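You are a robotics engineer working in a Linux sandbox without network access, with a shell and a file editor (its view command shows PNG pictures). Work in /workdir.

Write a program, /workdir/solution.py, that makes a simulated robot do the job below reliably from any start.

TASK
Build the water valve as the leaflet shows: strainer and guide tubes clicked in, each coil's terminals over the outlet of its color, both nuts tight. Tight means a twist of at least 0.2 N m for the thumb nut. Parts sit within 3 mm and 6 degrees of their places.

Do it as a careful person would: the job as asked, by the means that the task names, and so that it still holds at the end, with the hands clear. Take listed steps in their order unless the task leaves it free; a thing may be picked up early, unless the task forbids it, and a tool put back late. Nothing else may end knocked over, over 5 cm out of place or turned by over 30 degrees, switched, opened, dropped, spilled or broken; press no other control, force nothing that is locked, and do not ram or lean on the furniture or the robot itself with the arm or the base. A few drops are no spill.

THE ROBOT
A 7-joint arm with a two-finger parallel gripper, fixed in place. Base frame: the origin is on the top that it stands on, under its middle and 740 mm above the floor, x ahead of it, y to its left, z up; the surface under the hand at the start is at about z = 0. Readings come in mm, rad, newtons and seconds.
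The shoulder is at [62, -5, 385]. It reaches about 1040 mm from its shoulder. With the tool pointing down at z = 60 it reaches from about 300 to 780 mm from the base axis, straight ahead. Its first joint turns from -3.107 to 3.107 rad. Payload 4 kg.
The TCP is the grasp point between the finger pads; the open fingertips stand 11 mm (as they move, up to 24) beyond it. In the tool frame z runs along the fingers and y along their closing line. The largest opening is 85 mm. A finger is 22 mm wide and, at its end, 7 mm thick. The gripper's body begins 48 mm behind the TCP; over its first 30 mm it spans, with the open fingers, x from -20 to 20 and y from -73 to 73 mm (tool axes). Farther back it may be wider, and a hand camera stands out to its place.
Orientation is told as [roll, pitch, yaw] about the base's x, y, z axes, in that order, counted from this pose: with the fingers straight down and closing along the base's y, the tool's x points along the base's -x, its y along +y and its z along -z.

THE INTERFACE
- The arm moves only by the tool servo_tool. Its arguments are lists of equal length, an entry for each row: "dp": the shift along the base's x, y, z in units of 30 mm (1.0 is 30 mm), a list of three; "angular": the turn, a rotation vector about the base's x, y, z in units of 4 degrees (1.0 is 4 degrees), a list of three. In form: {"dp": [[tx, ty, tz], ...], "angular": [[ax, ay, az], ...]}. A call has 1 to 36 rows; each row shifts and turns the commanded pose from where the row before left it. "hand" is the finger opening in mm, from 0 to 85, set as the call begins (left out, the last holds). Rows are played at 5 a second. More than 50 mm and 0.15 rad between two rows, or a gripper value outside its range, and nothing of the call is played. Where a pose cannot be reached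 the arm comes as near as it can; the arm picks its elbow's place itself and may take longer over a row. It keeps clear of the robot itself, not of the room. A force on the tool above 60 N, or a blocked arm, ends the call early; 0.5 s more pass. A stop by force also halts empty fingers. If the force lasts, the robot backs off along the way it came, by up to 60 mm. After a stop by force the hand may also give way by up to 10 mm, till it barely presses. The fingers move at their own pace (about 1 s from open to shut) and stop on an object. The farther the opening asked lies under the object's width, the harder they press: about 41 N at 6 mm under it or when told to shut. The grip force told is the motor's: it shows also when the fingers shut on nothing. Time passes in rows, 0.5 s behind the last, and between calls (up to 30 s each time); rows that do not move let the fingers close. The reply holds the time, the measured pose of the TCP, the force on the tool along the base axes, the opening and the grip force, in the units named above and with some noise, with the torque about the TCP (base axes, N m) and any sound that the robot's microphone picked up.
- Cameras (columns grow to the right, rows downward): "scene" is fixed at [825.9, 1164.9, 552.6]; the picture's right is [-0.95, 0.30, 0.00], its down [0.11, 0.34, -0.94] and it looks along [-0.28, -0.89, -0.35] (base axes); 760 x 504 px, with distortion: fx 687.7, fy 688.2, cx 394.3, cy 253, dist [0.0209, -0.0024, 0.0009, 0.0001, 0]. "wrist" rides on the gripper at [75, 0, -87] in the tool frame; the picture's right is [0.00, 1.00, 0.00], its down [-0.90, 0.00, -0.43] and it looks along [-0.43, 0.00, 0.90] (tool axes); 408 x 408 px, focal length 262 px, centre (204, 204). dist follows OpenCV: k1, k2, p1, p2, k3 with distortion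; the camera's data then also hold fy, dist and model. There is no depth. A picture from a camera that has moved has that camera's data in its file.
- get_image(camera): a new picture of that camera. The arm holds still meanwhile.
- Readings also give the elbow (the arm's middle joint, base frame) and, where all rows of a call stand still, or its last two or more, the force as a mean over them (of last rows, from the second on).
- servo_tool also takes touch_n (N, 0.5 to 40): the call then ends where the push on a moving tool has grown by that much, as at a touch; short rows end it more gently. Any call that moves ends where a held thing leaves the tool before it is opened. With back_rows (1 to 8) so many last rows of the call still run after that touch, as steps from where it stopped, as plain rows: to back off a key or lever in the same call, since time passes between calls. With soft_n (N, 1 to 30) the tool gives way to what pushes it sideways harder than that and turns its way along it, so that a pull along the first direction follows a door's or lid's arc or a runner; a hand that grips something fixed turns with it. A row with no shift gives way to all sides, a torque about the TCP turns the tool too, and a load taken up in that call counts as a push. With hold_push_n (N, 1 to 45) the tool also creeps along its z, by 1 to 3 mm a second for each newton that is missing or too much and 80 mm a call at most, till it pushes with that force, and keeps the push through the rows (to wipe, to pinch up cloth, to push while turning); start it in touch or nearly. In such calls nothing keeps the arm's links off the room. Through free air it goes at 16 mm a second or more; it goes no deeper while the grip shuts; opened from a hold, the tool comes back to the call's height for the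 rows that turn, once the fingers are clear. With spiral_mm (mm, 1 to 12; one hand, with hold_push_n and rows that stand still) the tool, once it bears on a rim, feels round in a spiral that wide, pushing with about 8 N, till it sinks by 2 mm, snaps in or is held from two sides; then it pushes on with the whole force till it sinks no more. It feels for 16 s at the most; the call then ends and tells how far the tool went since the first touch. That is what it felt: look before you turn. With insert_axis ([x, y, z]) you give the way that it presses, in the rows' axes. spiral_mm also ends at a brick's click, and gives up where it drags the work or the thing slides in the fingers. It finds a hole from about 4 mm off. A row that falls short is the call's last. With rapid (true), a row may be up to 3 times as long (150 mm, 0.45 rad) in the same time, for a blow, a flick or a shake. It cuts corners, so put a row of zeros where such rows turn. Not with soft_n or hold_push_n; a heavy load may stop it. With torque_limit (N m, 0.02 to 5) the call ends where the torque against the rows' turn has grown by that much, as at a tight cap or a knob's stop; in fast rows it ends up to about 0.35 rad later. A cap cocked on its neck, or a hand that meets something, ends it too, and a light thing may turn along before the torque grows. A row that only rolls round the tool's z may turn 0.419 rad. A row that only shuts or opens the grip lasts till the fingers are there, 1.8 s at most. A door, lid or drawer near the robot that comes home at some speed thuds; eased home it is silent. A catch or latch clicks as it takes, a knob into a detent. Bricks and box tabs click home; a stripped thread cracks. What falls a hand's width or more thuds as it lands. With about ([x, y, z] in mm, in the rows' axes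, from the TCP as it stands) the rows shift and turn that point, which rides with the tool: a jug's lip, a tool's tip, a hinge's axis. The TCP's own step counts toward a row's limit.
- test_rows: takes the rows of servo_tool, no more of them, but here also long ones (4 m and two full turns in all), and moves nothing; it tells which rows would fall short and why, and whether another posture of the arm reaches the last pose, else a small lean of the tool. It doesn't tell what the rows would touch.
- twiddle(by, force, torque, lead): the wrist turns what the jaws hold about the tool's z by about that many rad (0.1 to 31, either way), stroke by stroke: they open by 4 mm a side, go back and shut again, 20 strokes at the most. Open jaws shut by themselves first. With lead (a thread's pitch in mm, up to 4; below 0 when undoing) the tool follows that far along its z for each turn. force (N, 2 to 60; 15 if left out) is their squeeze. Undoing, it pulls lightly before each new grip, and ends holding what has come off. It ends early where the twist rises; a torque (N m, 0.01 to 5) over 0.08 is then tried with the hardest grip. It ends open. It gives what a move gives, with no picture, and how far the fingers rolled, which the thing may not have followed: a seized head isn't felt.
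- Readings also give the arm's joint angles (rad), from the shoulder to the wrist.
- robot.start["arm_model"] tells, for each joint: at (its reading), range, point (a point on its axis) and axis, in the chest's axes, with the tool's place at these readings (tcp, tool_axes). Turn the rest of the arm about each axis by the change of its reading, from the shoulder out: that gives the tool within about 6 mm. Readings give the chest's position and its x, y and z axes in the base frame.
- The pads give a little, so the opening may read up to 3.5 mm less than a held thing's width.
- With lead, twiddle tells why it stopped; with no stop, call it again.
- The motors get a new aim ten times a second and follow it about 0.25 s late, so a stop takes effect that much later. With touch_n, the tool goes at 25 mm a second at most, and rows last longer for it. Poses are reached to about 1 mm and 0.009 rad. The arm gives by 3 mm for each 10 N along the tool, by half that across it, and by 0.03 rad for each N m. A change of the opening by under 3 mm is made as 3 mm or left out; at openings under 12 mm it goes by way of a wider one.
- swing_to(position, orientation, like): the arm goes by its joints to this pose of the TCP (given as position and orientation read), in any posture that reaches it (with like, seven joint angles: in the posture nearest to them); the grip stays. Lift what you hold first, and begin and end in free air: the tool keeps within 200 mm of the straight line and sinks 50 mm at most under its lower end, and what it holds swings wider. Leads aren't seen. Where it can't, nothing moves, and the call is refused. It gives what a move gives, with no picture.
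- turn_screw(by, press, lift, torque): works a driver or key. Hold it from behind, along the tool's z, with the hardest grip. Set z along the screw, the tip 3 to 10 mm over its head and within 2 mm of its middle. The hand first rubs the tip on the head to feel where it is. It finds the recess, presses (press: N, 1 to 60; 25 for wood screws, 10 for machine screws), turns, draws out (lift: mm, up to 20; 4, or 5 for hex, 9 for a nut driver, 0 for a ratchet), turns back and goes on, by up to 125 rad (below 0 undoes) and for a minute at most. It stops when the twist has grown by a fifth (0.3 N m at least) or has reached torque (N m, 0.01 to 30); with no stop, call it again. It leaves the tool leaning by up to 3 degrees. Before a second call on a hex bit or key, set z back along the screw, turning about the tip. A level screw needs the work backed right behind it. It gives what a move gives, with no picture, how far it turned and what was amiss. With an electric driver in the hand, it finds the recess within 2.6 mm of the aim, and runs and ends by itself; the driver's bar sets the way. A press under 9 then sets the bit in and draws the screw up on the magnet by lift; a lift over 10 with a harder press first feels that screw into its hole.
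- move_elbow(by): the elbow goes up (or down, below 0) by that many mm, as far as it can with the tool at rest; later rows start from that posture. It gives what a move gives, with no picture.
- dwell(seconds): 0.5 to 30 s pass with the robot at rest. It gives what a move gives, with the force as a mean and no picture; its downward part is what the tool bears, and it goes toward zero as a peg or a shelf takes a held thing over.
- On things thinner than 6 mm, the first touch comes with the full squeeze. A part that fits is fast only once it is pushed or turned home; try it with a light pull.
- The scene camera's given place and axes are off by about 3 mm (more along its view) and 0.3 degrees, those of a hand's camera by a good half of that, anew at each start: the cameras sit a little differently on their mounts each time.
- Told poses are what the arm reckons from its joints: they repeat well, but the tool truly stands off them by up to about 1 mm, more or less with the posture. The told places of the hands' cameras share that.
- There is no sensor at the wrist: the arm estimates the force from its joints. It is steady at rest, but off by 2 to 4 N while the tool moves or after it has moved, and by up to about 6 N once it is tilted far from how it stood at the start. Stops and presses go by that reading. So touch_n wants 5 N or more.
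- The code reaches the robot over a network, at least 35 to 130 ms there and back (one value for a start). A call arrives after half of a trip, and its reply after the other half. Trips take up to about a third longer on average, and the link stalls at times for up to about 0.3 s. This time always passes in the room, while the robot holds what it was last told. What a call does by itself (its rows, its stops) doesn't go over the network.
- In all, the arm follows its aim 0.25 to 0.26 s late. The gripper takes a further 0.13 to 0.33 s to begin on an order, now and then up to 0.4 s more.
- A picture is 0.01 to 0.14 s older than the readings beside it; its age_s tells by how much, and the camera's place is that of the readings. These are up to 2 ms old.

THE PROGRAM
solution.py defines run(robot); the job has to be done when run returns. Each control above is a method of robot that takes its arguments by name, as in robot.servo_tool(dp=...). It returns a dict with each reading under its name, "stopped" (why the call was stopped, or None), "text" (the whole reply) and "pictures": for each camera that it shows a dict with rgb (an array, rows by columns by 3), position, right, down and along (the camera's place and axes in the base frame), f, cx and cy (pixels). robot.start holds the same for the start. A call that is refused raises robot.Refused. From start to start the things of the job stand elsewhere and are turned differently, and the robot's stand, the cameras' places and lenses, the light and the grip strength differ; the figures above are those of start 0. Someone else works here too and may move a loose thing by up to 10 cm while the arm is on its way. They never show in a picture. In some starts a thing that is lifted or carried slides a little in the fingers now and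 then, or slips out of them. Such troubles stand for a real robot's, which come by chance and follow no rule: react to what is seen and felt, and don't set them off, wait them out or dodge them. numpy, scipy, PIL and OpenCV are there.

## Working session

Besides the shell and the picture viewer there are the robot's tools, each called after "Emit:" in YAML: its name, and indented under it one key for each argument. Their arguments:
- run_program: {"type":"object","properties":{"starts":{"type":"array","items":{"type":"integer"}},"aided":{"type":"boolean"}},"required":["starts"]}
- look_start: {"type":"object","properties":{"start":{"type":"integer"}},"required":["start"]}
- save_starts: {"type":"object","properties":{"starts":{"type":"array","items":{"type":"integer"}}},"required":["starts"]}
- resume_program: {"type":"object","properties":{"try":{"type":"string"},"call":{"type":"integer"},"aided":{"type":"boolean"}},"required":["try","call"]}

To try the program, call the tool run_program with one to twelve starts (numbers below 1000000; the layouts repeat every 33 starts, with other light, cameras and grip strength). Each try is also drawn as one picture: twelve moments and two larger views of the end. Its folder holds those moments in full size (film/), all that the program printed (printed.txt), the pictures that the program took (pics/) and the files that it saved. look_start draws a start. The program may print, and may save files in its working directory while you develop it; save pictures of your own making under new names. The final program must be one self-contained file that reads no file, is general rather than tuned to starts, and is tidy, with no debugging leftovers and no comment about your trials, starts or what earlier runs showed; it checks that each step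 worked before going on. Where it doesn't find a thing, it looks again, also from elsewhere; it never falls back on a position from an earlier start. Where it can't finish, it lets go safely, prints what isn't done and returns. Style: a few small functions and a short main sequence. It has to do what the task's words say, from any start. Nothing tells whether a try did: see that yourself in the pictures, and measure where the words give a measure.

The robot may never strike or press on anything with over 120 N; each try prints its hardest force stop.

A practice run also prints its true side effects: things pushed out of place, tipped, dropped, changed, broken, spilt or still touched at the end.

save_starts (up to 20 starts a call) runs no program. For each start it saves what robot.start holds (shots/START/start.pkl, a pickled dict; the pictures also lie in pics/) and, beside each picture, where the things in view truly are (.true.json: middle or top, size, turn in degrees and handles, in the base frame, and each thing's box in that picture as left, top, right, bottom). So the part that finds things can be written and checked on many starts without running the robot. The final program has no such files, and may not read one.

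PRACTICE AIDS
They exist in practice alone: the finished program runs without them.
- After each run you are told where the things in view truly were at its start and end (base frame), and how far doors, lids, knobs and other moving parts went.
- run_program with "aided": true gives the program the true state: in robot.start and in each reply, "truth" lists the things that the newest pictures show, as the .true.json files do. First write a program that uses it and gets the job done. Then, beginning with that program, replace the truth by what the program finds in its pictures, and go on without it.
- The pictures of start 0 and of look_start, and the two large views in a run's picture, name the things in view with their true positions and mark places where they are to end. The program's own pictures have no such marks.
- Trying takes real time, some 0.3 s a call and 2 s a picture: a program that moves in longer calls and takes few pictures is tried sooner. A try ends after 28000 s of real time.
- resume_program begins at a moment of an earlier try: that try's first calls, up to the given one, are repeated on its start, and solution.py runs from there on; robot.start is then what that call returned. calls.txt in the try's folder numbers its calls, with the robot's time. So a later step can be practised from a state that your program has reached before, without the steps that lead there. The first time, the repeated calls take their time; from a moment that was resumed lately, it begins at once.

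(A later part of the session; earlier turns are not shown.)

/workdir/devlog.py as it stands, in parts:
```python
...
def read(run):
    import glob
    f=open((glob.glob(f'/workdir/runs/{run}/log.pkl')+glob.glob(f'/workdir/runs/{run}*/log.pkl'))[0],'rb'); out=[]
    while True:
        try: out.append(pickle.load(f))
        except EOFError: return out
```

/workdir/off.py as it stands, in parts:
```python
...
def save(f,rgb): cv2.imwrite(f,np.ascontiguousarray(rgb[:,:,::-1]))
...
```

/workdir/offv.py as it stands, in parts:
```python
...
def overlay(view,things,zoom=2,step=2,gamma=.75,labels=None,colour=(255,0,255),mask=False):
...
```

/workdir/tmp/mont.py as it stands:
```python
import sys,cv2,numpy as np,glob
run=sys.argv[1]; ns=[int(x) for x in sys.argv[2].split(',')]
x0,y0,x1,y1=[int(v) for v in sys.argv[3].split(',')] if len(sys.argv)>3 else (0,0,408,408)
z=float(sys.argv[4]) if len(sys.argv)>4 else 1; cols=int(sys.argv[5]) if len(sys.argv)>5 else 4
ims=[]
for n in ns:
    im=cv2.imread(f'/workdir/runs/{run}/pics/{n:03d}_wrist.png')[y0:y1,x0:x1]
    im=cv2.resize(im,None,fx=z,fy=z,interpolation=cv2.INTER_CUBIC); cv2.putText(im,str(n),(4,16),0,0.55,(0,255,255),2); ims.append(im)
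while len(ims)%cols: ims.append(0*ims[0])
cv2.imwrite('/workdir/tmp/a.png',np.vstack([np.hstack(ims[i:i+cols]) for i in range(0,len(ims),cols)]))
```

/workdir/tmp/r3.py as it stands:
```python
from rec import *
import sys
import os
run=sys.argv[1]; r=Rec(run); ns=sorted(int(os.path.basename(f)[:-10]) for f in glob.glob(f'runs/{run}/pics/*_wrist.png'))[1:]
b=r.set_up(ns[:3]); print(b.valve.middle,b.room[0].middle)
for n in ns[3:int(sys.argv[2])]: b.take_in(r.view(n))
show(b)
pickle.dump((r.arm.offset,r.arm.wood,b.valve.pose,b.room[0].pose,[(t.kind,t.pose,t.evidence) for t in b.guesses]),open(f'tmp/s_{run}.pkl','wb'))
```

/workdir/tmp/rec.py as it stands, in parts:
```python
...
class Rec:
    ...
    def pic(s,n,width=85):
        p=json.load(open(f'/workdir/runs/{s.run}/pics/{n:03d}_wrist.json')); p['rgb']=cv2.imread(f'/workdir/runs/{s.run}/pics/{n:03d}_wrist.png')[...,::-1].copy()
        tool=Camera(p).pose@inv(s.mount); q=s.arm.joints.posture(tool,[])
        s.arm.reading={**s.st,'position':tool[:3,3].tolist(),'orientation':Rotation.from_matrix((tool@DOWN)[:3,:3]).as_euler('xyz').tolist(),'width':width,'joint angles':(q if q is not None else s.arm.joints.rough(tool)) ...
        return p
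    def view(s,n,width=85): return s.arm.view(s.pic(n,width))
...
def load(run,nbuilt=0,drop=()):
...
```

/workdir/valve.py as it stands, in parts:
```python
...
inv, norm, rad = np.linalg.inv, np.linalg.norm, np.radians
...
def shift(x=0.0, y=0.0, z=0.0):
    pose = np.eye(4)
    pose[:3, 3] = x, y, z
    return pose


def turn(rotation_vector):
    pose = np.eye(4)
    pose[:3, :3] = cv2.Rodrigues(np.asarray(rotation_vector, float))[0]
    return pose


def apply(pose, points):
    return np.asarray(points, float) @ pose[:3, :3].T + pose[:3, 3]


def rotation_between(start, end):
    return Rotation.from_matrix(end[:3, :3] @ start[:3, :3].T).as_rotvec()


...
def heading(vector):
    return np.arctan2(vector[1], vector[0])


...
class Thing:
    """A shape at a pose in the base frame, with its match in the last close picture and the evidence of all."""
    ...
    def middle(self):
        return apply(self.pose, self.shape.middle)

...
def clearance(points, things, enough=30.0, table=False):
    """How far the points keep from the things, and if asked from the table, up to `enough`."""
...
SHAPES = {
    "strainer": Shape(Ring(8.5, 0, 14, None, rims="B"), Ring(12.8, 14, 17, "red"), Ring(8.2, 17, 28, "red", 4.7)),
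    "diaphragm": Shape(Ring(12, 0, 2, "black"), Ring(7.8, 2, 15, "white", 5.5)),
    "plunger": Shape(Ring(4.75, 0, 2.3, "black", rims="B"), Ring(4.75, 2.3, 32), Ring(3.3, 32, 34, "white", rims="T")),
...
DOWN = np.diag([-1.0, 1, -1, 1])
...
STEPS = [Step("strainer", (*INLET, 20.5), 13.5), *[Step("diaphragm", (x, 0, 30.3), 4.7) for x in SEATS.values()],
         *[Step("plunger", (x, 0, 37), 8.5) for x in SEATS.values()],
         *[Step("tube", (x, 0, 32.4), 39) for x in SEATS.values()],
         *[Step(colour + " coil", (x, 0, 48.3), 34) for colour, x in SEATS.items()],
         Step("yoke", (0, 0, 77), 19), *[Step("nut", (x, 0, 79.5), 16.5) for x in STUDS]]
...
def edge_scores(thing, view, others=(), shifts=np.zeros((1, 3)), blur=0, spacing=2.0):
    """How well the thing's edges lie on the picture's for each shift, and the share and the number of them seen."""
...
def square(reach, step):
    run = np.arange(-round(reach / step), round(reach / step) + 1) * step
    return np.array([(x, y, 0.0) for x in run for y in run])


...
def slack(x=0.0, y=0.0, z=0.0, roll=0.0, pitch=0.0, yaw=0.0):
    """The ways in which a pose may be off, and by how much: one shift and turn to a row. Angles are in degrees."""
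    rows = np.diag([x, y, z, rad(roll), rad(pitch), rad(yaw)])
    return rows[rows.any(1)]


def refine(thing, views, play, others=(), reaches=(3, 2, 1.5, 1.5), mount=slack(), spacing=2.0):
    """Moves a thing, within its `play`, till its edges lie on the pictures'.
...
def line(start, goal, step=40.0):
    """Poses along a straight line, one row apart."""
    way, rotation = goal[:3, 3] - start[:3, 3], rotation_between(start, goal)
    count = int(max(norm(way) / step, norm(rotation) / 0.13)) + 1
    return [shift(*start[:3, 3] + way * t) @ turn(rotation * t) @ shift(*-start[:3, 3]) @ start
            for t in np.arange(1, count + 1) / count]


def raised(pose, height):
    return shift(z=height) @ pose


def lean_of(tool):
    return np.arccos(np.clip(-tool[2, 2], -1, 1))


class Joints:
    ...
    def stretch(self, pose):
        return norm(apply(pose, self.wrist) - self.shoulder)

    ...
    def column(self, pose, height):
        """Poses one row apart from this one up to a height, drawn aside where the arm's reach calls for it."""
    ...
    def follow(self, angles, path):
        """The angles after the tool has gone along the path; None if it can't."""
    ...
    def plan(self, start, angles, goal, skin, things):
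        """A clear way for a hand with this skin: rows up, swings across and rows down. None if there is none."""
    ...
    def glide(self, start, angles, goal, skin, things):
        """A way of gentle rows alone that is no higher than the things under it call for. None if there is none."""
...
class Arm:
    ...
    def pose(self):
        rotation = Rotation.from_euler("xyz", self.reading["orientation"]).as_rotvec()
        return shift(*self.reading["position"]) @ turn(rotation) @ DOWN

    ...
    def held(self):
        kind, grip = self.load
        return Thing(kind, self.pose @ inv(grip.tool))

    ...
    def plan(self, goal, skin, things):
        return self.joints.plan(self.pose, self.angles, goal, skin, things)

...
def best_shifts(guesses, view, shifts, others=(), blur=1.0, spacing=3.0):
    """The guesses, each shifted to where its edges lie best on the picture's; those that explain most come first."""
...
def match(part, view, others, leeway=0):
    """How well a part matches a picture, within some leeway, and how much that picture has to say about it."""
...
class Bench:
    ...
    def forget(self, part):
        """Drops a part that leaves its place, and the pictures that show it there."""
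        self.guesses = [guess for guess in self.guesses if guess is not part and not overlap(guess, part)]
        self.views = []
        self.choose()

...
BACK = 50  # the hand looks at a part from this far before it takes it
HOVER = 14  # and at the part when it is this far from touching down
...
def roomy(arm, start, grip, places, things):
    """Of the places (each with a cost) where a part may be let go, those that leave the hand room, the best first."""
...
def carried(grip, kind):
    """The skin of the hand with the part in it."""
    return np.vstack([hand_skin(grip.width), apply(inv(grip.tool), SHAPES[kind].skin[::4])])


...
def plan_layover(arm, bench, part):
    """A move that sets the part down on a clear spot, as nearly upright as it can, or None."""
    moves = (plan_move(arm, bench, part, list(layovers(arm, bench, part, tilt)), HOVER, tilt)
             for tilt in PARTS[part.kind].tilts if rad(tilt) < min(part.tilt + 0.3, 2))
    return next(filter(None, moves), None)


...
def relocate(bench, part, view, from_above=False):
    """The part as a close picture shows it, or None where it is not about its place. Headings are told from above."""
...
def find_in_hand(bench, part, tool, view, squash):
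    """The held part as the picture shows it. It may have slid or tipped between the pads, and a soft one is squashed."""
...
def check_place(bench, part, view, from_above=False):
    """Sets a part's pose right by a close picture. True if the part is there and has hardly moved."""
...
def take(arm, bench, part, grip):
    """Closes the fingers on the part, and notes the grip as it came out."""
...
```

View /workdir/tmp/a.png

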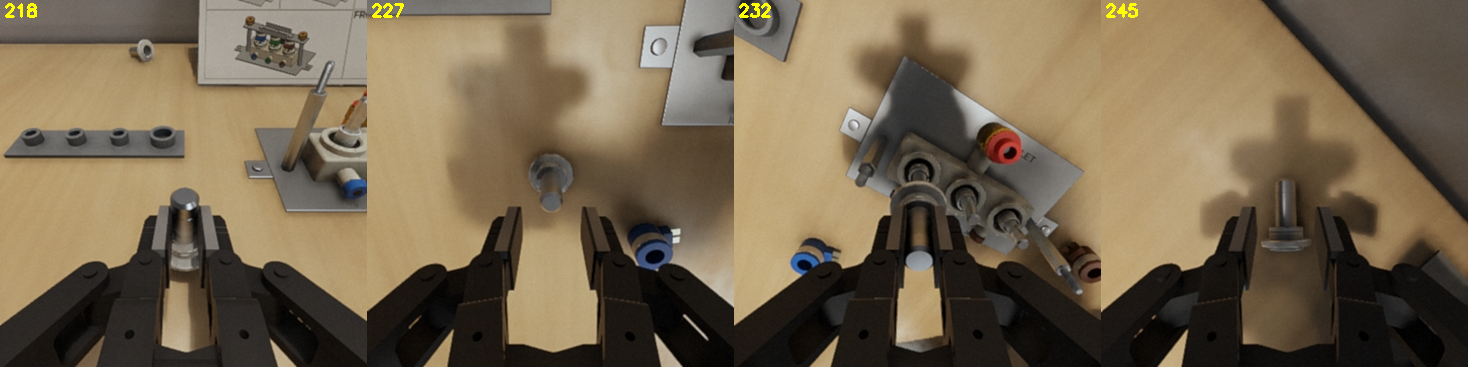

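```bash
cd /workdir; export PYTHONPATH=$PYTHONPATH:tmp; cat > tmp/r4.py <<'E'
from rec import *
r,b=load('029_start1016',8,[(375,215)]); arm=r.arm; J=arm.joints
part=[t for t in b.loose if t.kind=='tube' and t.middle[1]<100][0]
r.pic(232,23); arm.reading['position'][2]+=0
mv=plan_layover(arm,b,part); g=mv.grip
print('planned',(part.pose@g.take@shift(z=-BACK))[:3,3],mv.way.angles)
v=r.view(245,g.opening); print('actual look',arm.pose[:3,3]); print(check_place(b,part,v),part.middle)
tool=part.pose@g.take; q=J.follow(mv.way.angles,line(arm.pose,tool)); b.forget(part)
print('stretch',J.stretch(tool),q)
skin=carried(g,'tube')
for th in b.things:
    c=clearance(apply(tool,skin),[th],60)
    if c<60: print(th.kind,c)
for dq in (0,):
    opts=list(itertools.islice(roomy(arm,tool,g,mv.places,b.things),12)); print(len(opts))
    for pl in opts[:12]:
        goal=raised(pl@g.rest@g.tool,HOVER)
        print(goal[:3,3],J.glide(tool,q,goal,skin,b.things) is not None,J.plan(tool,q,goal,skin,b.things) is not None)
for h in (110,150,200,260):
    rise=J.column(tool,h); print(h,rise[-1][:3,3],J.follow(q,rise) is not None,[round(clearance(apply(p,skin),b.things,40),1) for p in rise])
E
python tmp/r4.py
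```

```text
planned [751.21  39.86  73.65] [ 0.07  1.05  0.02  1.35  0.01  0.35 -0.05]
actual look [751.97  38.97  73.47]
True [756.39  39.09  14.52]
stretch 613.1911712614846 [ 0.06  1.18  0.01  1.18  0.02  0.44 -0.03]
leaflet 22.79999288563441
prop 40.08971183916876
wall 11.025407005766965
12
[661.69 149.06  41.29] False False
[656.66 144.03  41.29] False False
[423.47 292.76  41.29] False False
[487.18 356.33  41.29] False False
[499.08 335.72  41.29] False False
[428.5  273.99  41.29] False False
[485.33 349.46  41.29] False False
[393.03 357.04  41.29] False False
[492.21 337.56  41.29] False False
[379.29 370.79  41.29] False False
[315.05 358.97  41.29] False False
[487.18 342.59  41.29] False False
110 [770.8   39.92 110.  ] True [np.float64(11.0), np.float64(11.0), np.float64(11.0), np.float64(11.0)]
150 [770.8   39.92 150.  ] True [np.float64(11.0), np.float64(11.0), np.float64(11.0), np.float64(11.0), np.float64(11.0)]
200 [770.8   39.92 200.  ] True [np.float64(11.0), np.float64(11.0), np.float64(11.0), np.float64(11.0), np.float64(11.0), np.float64(11.0), np.float64(11.0)]
260 [770.8   39.92 260.  ] True [np.float64(11.0), np.float64(11.0), np.float64(11.0), np.float64(11.0), np.float64(11.0), np.float64(11.0), np.float64(11.0), np.float64(11.0), np.float64(11.0), np.float64(11.0)]
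```

```bash
cd /workdir; ls runs/029_start1020/pics/*wrist.png | sed 's/.*\///;s/_wrist.png//' | sort -n | head -130| tr '\n' ' '; echo; ls runs/029_start1022/pics/*wrist.png | sed 's/.*\///;s/_wrist.png//' | sort -n | tr '\n' ' '
```

```text
000 004 008 012 013 018 022 026 030 034 038 041 046 052 065 073 078 084 089 092 098 104 108 114 119 123 131 135 139 145 151 156 161 171 174 177 183 188 196 200 201 205 209 213 219 228 231 234 239 244 253 257 262 269 273 278 287 292 304 311 314 317 320 324 328 333 339 345 350 357 361 367 373 379 385 392 395 398 401 404 408 413 427 430 433 436 437 440 444 447 450 453 456 459 463 468 471 474 477 478 481 484 487 490 494 497 501 504 507 510 513 516 520 524 527 530 533 534 537 540 543 548 549 553 554 557 560 563 566 569 
000 004 008 012 013 018 023 027 032 036 040 043 048 052 056 061 064 070 076 089 094 100 104 111 115 119 125 130 135 139 145 150 155 160 170 173 178 183 193 196 199 203 206 210 215 220 230 234 242 250 259 266 272 285 293 302 307 315 322 325 329 337 340 343 346 349 353 356 359 362 366 367 372 375 378 381 384 390 398 407 411 416 427 432 437 442 446 451 457 460 463 466 469 473 474 477 480 483 487 488 491 494 497 501 504 507 512 515 518 521 524 527 530 533 537 538 541 544 547 550 554 559 560 563 566 570 573 576 579 583 588 591 594 597 600 603 607 610 616 617 620 623 626 629 632 635 638 641 645 649 652 655 658 661 
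```

View /workdir/runs/029_start1020/film.png

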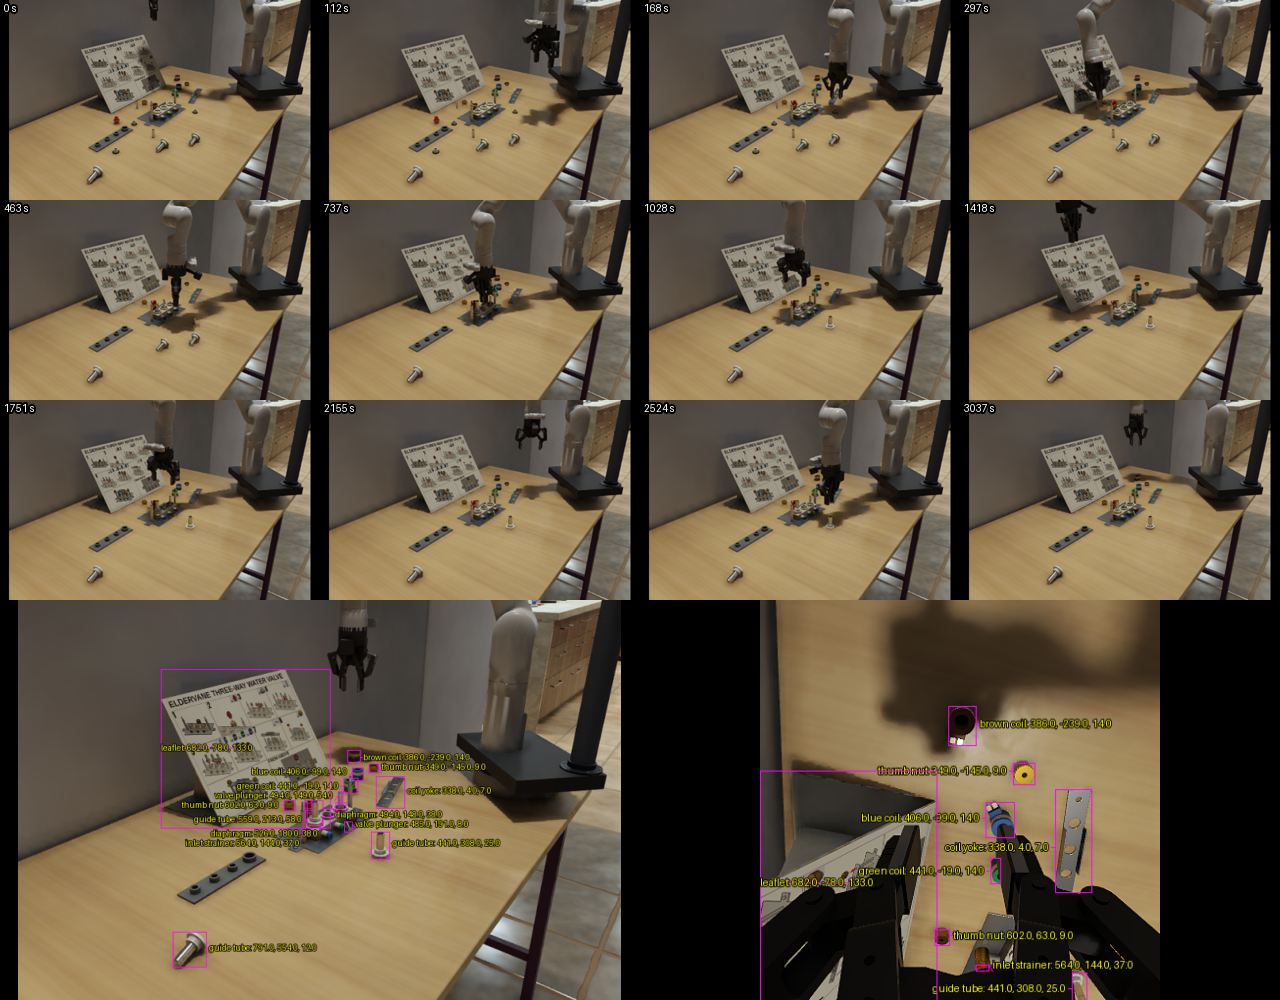

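View /workdir/runs/029_start1022/film.png

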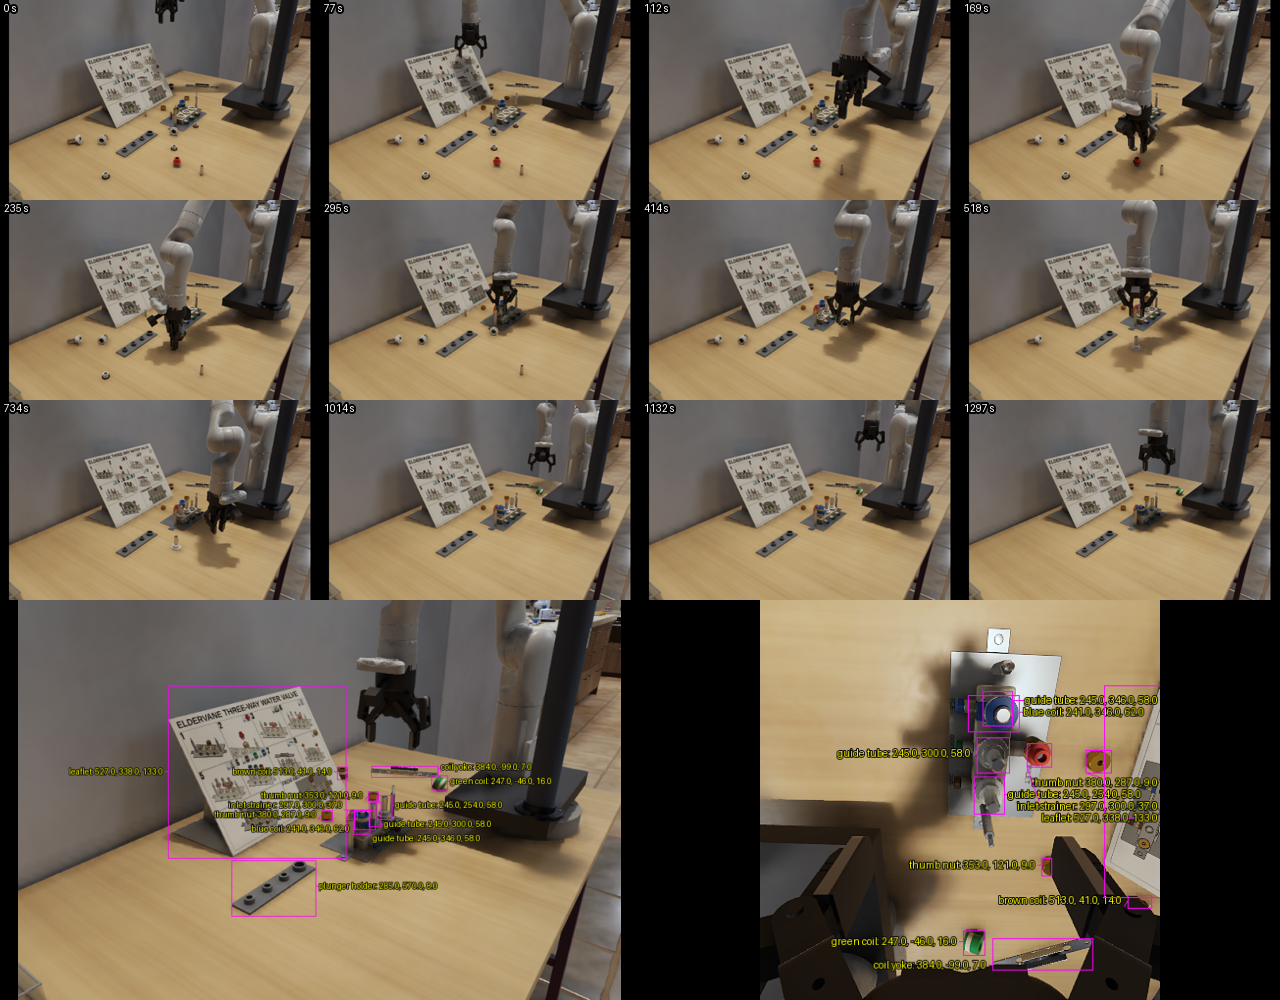

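```bash
cd /workdir; python tmp/mont.py 029_start1022 442,446,451,457,460,463,466,469,473,474,477,480,483,487,488,491,494,497,501,504 0,0,408,408 0.75 5; cp tmp/a.png tmp/b.png;  python tmp/mont.py 029_start1020 262,269,273,278,287,292,304,311,314,317,320,324,328,333,339,345,350,357,361,367,373,379,385,392 84,70,324,310 1.1 6
```

```text
(no output)
```

View /workdir/tmp/b.png

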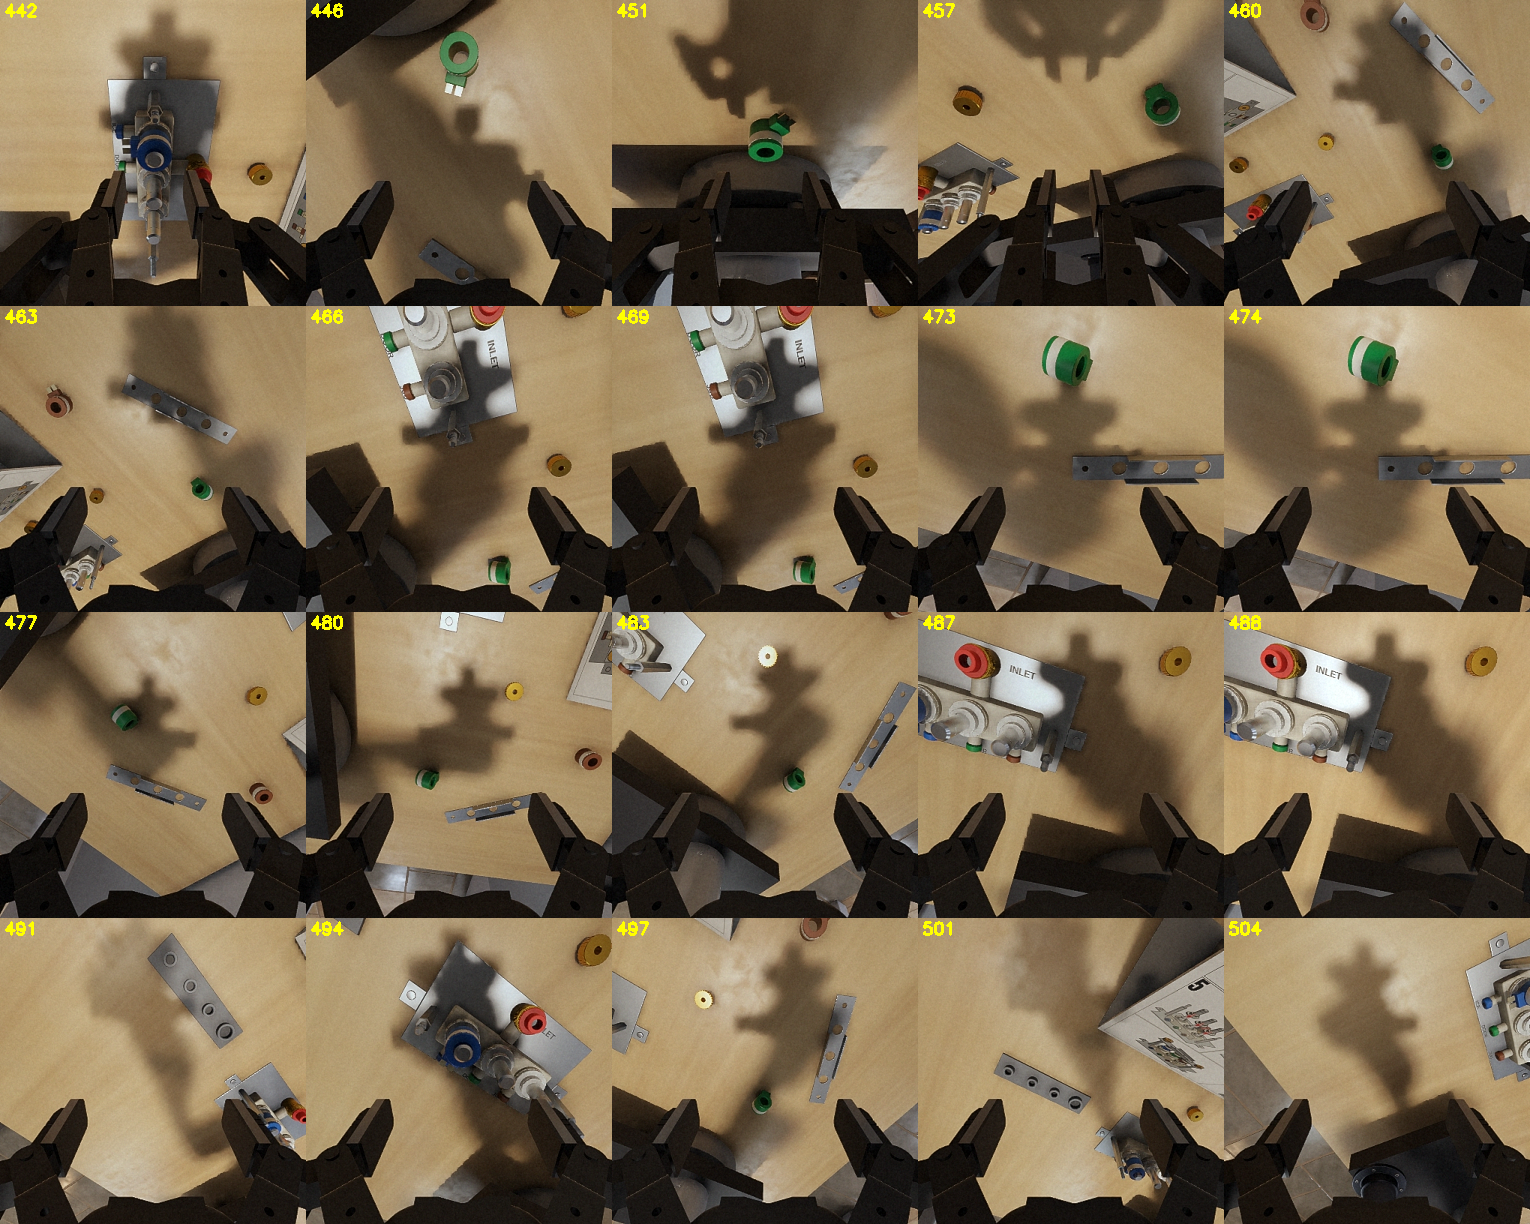

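View /workdir/tmp/a.png

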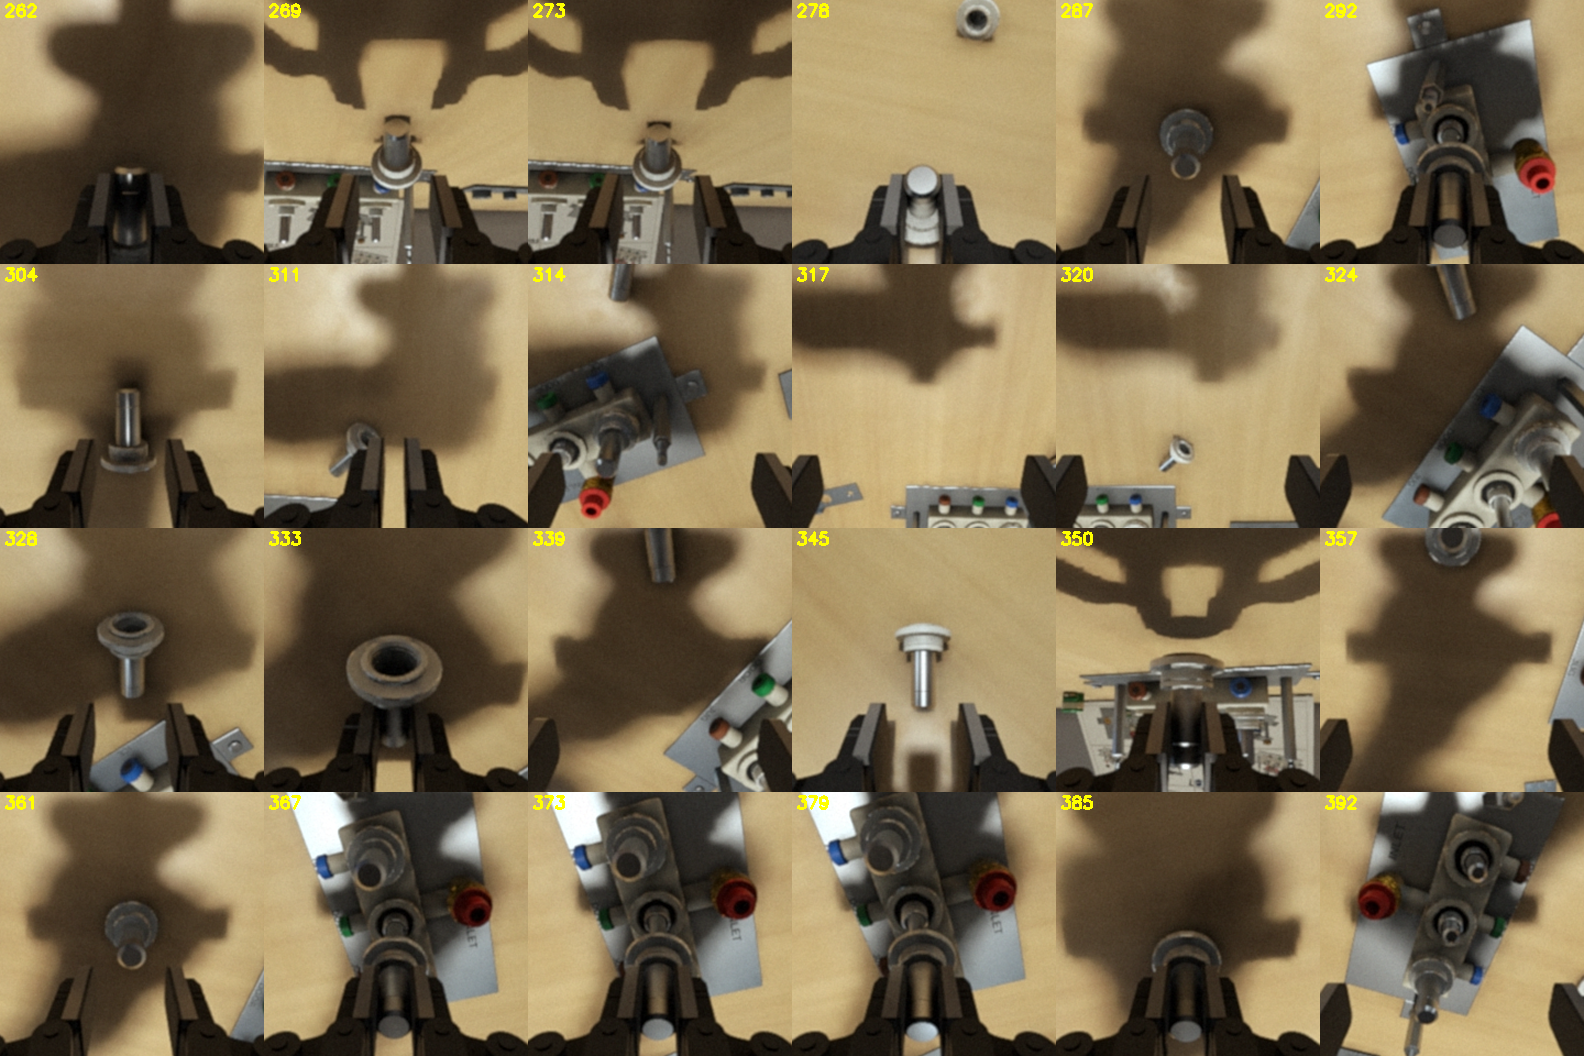

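```bash
cd /workdir; export PYTHONPATH=$PYTHONPATH:tmp; sed -i 's/im=cv2.resize(im,None/im=(255*(im\/255.)**float(os.environ.get("G",1))).astype(np.uint8); im=cv2.resize(im,None/; s/^import sys,/import os,sys,/' tmp/mont.py; G=0.55 python tmp/mont.py 029_start1020 292,367,373,379,392,395,398,401 134,130,274,320 2.7 4; python - <<'E'
import json,glob,os
L=open('/workdir/runs/029_start1020/calls.txt').read().split('\n')
g=[l for l in L if 'get_image' in l]
ns=sorted(int(os.path.basename(f)[:-10]) for f in glob.glob('/workdir/runs/029_start1020/pics/*_wrist.png'))[1:]
print(len(g),len(ns)); m={n:int(l.split()[0]) for n,l in zip(ns,g)}
a,b=m[361],m[437]; r={v:k for k,v in m.items()}
print(' '.join(f"{l.split()[0]}:{l.split()[1]}:{l.split()[3][:3]}{r.get(int(l.split()[0]),'')}" for l in L[a-1:b]))
E
```

```text
449 449
325:683.2:get361 326:686.4:ser 327:688.5:ser 328:689.9:ser 329:693.2:ser 330:693.4:get367 331:694.4:ser 332:696.8:ser 333:714.0:ser 334:714.8:ser 335:715.9:ser 336:716.0:get373 337:717.1:ser 338:719.6:ser 339:736.8:ser 340:737.8:ser 341:737.9:get379 342:739.0:ser 343:740.1:ser 344:759.3:ser 345:760.3:ser 346:763.2:ser 347:763.3:get385 348:764.9:ser 349:765.9:ser 350:766.9:ser 351:774.3:swi 352:775.7:ser 353:775.8:get392 354:781.5:swi 355:782.3:ser 356:782.4:get395 357:788.0:swi 358:788.8:ser 359:788.9:get398 360:794.5:swi 361:795.3:ser 362:795.4:get401 363:796.9:swi 364:797.7:ser 365:797.8:get404 366:801.3:ser 367:803.2:swi 368:804.0:ser 369:804.2:get408 370:805.6:ser 371:807.7:ser 372:809.1:ser 373:810.6:ser 374:810.7:get413 375:811.8:ser 376:813.0:ser 377:829.3:ser 378:830.9:ser 379:832.1:ser 380:834.6:ser 381:836.2:ser 382:837.6:ser 383:838.6:ser 384:839.8:ser 385:841.4:swi 386:842.7:ser 387:842.8:get427 388:848.5:swi 389:849.3:ser 390:849.4:get430 391:854.9:swi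 392:855.7:ser 393:855.8:get433 394:861.3:swi 395:862.1:ser 396:862.2:get436 397:862.6:get437
```

View /workdir/tmp/a.png

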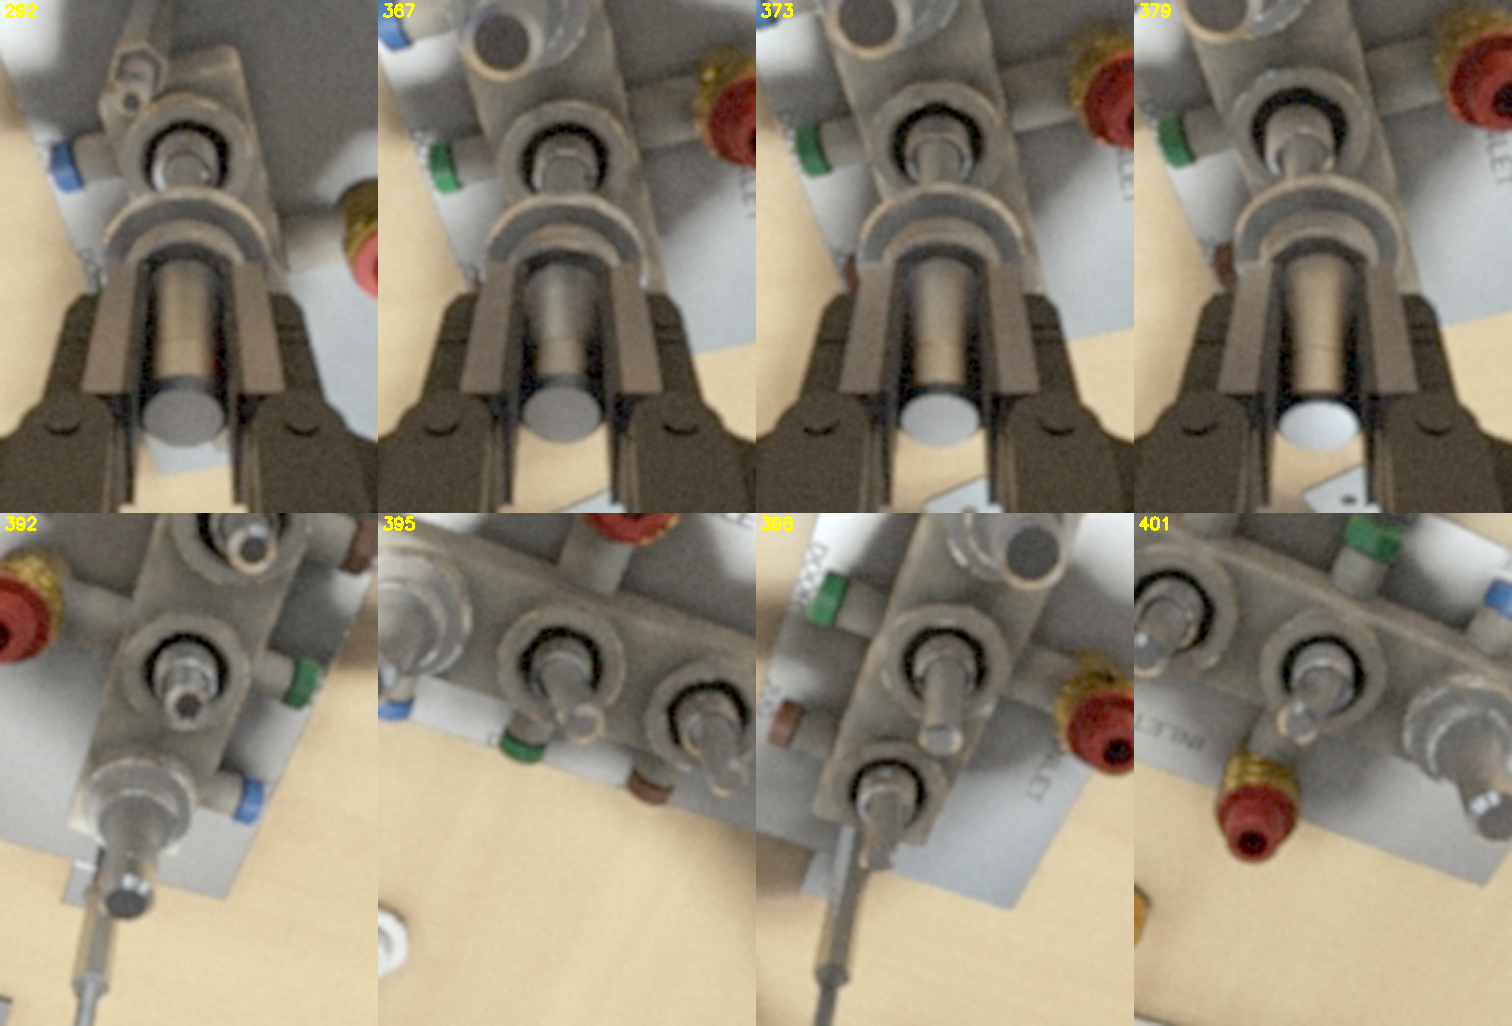

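```bash
cd /workdir; export PYTHONPATH=$PYTHONPATH:tmp; python tmp/r3.py 029_start1020 11 | cut -c1-200; cat > tmp/r5.py <<'E'
from rec import *
ims=[]
for nb,look,ns in ((7,287,(292,)),(8,361,(367,373,379))):
    r,b=load('029_start1020',nb,[(456,418),(575,436)]); arm=r.arm
    b.loose=[t for t in b.loose if t.kind not in('plunger','diaphragm','strainer')]
    v=r.view(look,32); print('look',arm.pose[:3,3],np.degrees(lean_of(arm.pose)))
    tool=arm.pose@shift(z=BACK); part=Thing('tube',shift(*tool[:2,3])); f=relocate(b,part,v); print('part',f.middle,f.tilt,f.score)
    g=inv(part.pose)@tool; print('grip',g[:3,3])
    for n in ns:
        v=r.view(n,14.5); held=Thing('tube',arm.pose@inv(g))
        f=find_in_hand(b,held,arm.pose,v,1); d=inv(arm.pose)[:3,:3]@(f.middle-held.middle)
        valve=refine(b.valve,[v],slack(1.5,1.5,1,.2,.2,.3),[f,*b.built.values()])[0]
        g=inv(f.pose)@arm.pose; goal=valve.pose@shift(*STEPS[nb].place)
        print(n,'tool',arm.pose[:3,3],np.degrees(lean_of(arm.pose)).round(1),'slide',d,'pitch',np.degrees(inv(arm.pose)[:3,:3]@rotation_between(held.pose,f.pose)),'valve',valve.middle-b.valve.middle,'part-goal',f.pose[:3,3]-goal[:3,3],'score',edge_scores(f,v,b.things)[0])
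        ims.append(overlay(v,[f],zoom=3,step=4,gamma=.55)[3*140:3*320,3*144:3*264])
off.save('tmp/a.png',np.hstack(ims))
E
python tmp/r5.py
```

```text
[526.04 180.3   48.  ] [615.49 -14.34 131.74]
['yoke[338.   4.   7.] t0 e0.35', 'holder[745. 344.   8.] t0 e0.32', 'plunger[639. 101.  17.] t0 e0.60', 'plunger[592. 356.  17.] t0 e0.60', 'plunger[589. 227.  20.] t0 e0.60', 'strainer[729. 227.  14
look [439.67 307.46  91.75] 0.2538407738590229
part [441.45 311.59  28.29] 0.0026531979006455438 0.539932776828151
grip [ 0.    0.   41.75]
292 tool [556.63 212.53 127.87] 0.2 slide [-0.16 -0.13  4.  ] pitch [ 0.05  0.2  -0.  ] valve [-0.18 -0.05 -0.2 ] part-goal [-1.69 -0.47 49.95] score [0.7]
look [437.26 305.02  93.64] 1.7395471849775181
part [440.92 310.14  28.76] 0.005343488044787353 0.594055648521525
grip [ 0.    0.   43.67]
367 tool [524.97 179.7  127.38] 0.2 slide [-0.5   0.11  2.01] pitch [ 0.   -0.33 -0.  ] valve [ 0.13 -0.25 -0.43] part-goal [-3.   -1.32 49.76] score [0.72]
373 tool [521.14 176.33 123.66] 1.6 slide [ 0.17 -0.02 -0.01] pitch [ 0.01 -0.23  0.  ] valve [-0.38 -0.42 -0.13] part-goal [-7.11 -5.29 45.81] score [0.61]
379 tool [520.2  172.23 122.27] 2.5 slide [ 1.29 -0.11 -0.03] pitch [0.01 0.15 0.  ] valve [-0.06 -0.01 -0.19] part-goal [-7.81 -9.46 44.51] score [0.58]
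```

View /workdir/tmp/a.png

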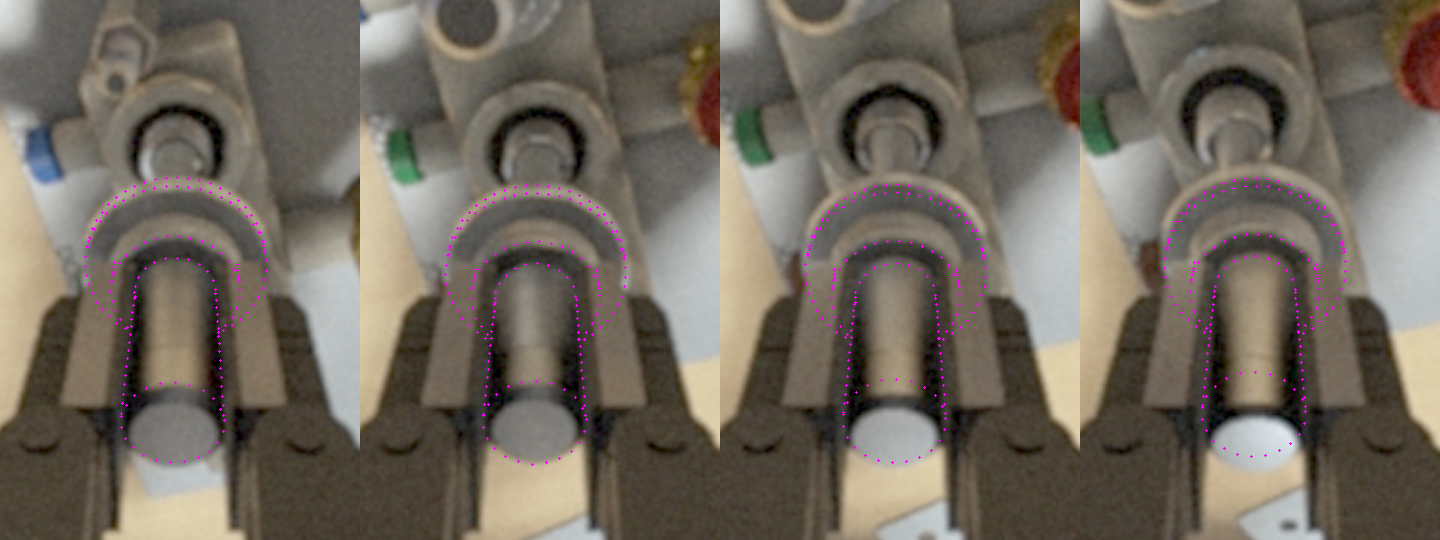

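```bash
cd /workdir; export PYTHONPATH=$PYTHONPATH:tmp; cat > tmp/r6.py <<'E'
from rec import *
for nb,look,n in ((7,287,292),(8,361,367)):
    r,b=load('029_start1020',nb,[(456,418),(575,436)]); arm=r.arm
    b.loose=[t for t in b.loose if t.kind not in('plunger','diaphragm','strainer')]
    v=r.view(n,14.5)
    for gz in (41,41.75,42.5):
      for gx in (-1,0,1):
        g=shift(z=gz)@DOWN@shift(x=gx); held=Thing('tube',arm.pose@inv(g))
        f=find_in_hand(b,held,arm.pose,v,1); d=inv(arm.pose)[:3,:3]@(f.middle-held.middle)
        goal=b.valve.pose@shift(*STEPS[nb].place)@turn(Z*heading(held.pose[:,0]))@inv(f.pose)@arm.pose
        print(n,gz,gx,'slide',d,'pitch',np.degrees(inv(arm.pose)[:3,:3]@rotation_between(held.pose,f.pose))[1].round(1),'hover',raised(goal,53)[:3,3],'score',edge_scores(f,v,b.things)[0])
    v=r.view(look,32); tool=arm.pose@shift(z=BACK); 
    for z in (0,2,4,6):
        part=Thing('tube',shift(*tool[:2,3],z)); g=best_shifts([part],v,square(9,1))[0]; f=refine(g,[v],slack(2,2))[0]; print('z',z,f.middle,match(f,v,[]))
E
python tmp/r6.py;  G=0.55 python tmp/mont.py 029_start1020 287,357,361 104,30,304,290 2.4 3
```

```text
292 41 -1 slide [-0.   -0.04  2.18] pitch -0.8 hover [558.82 214.09 128.56] score [0.72]
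292 41 0 slide [ 0.   -0.02  4.01] pitch -0.1 hover [558.53 212.89 130.41] score [0.75]
292 41 1 slide [ 0.28 -0.02  4.05] pitch -0.0 hover [558.35 212.19 130.45] score [0.74]
292 41.75 -1 slide [ 0.   -0.02  2.09] pitch -0.5 hover [558.83 214.01 129.23] score [0.69]
292 41.75 0 slide [-0.   -0.02  2.14] pitch -0.6 hover [558.57 213.05 129.29] score [0.72]
292 41.75 1 slide [-0.   -0.01  4.  ] pitch 0.2 hover [558.25 211.82 131.14] score [0.77]
292 42.5 -1 slide [-0.41 -0.02  2.02] pitch -0.2 hover [558.7  213.52 129.92] score [0.71]
292 42.5 0 slide [-0.   -0.01  2.06] pitch -0.2 hover [558.56 212.95 129.96] score [0.73]
292 42.5 1 slide [ 0.   -0.    3.98] pitch 0.5 hover [558.22 211.73 131.87] score [0.75]
z 0 [440.84 310.89  24.75] (np.float64(0.4766896803103313), np.float64(2.0408163265306127))
z 2 [440.63 310.61  26.75] (np.float64(0.5023496775365245), np.float64(2.0408163265306127))
z 4 [441.53 311.74  28.75] (np.float64(0.5414668373775068), np.float64(2.0408163265306127))
z 6 [441.98 312.48  30.75] (np.float64(0.5429214071636979), np.float64(2.0408163265306127))
367 41 -1 slide [-0.    0.01 -0.04] pitch -9.0 hover [526.93 183.71 126.  ] score [0.71]
367 41 0 slide [ 0.1  -0.22 -0.02] pitch 0.0 hover [525.87 180.44 126.38] score [0.58]
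367 41 1 slide [ 1.1  -0.22 -0.02] pitch 0.0 hover [525.87 180.44 126.38] score [0.58]
367 41.75 -1 slide [ 0.   -0.02 -0.08] pitch -8.8 hover [526.9  183.77 126.72] score [0.8]
367 41.75 0 slide [ 0.   -0.25 -0.04] pitch 0.3 hover [525.8  180.28 127.11] score [0.62]
367 41.75 1 slide [ 0.65 -0.25 -0.04] pitch 0.3 hover [525.71 179.94 127.11] score [0.59]
367 42.5 -1 slide [0.   0.09 0.08] pitch -6.2 hover [526.86 183.11 127.77] score [0.66]
367 42.5 0 slide [ 0.   -0.28 -0.06] pitch 0.5 hover [525.75 180.21 127.84] score [0.66]
367 42.5 1 slide [ 0.25 -0.28 -0.06] pitch 0.5 hover [525.56 179.49 127.83] score [0.6]
z 0 [440.19 308.75  24.75] (np.float64(0.5379761589442312), np.float64(2.0408163265306127))
z 2 [440.36 309.11  26.75] (np.float64(0.5683028135757523), np.float64(2.0408163265306127))
z 4 [440.97 310.14  28.75] (np.float64(0.593865863847751), np.float64(2.0408163265306127))
z 6 [441.4  310.83  30.75] (np.float64(0.5950733547673328), np.float64(2.0408163265306127))
```

View /workdir/tmp/a.png

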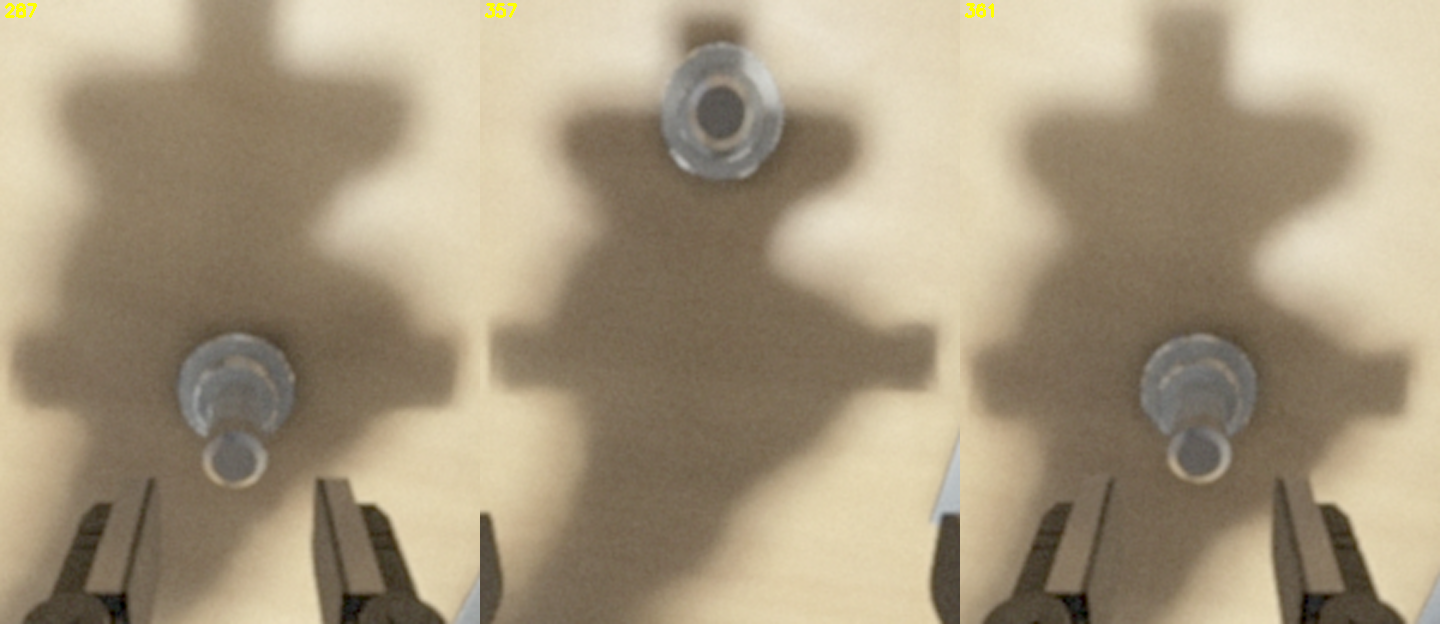

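```bash
cd /workdir; G=0.6 python tmp/mont.py 029_start1020 404,408,413,427,430,433,436,440,444,447,450,453,456,459,463,468,471,474,477,481 54,20,354,320 1.05 5
```

```text
(no output)
```

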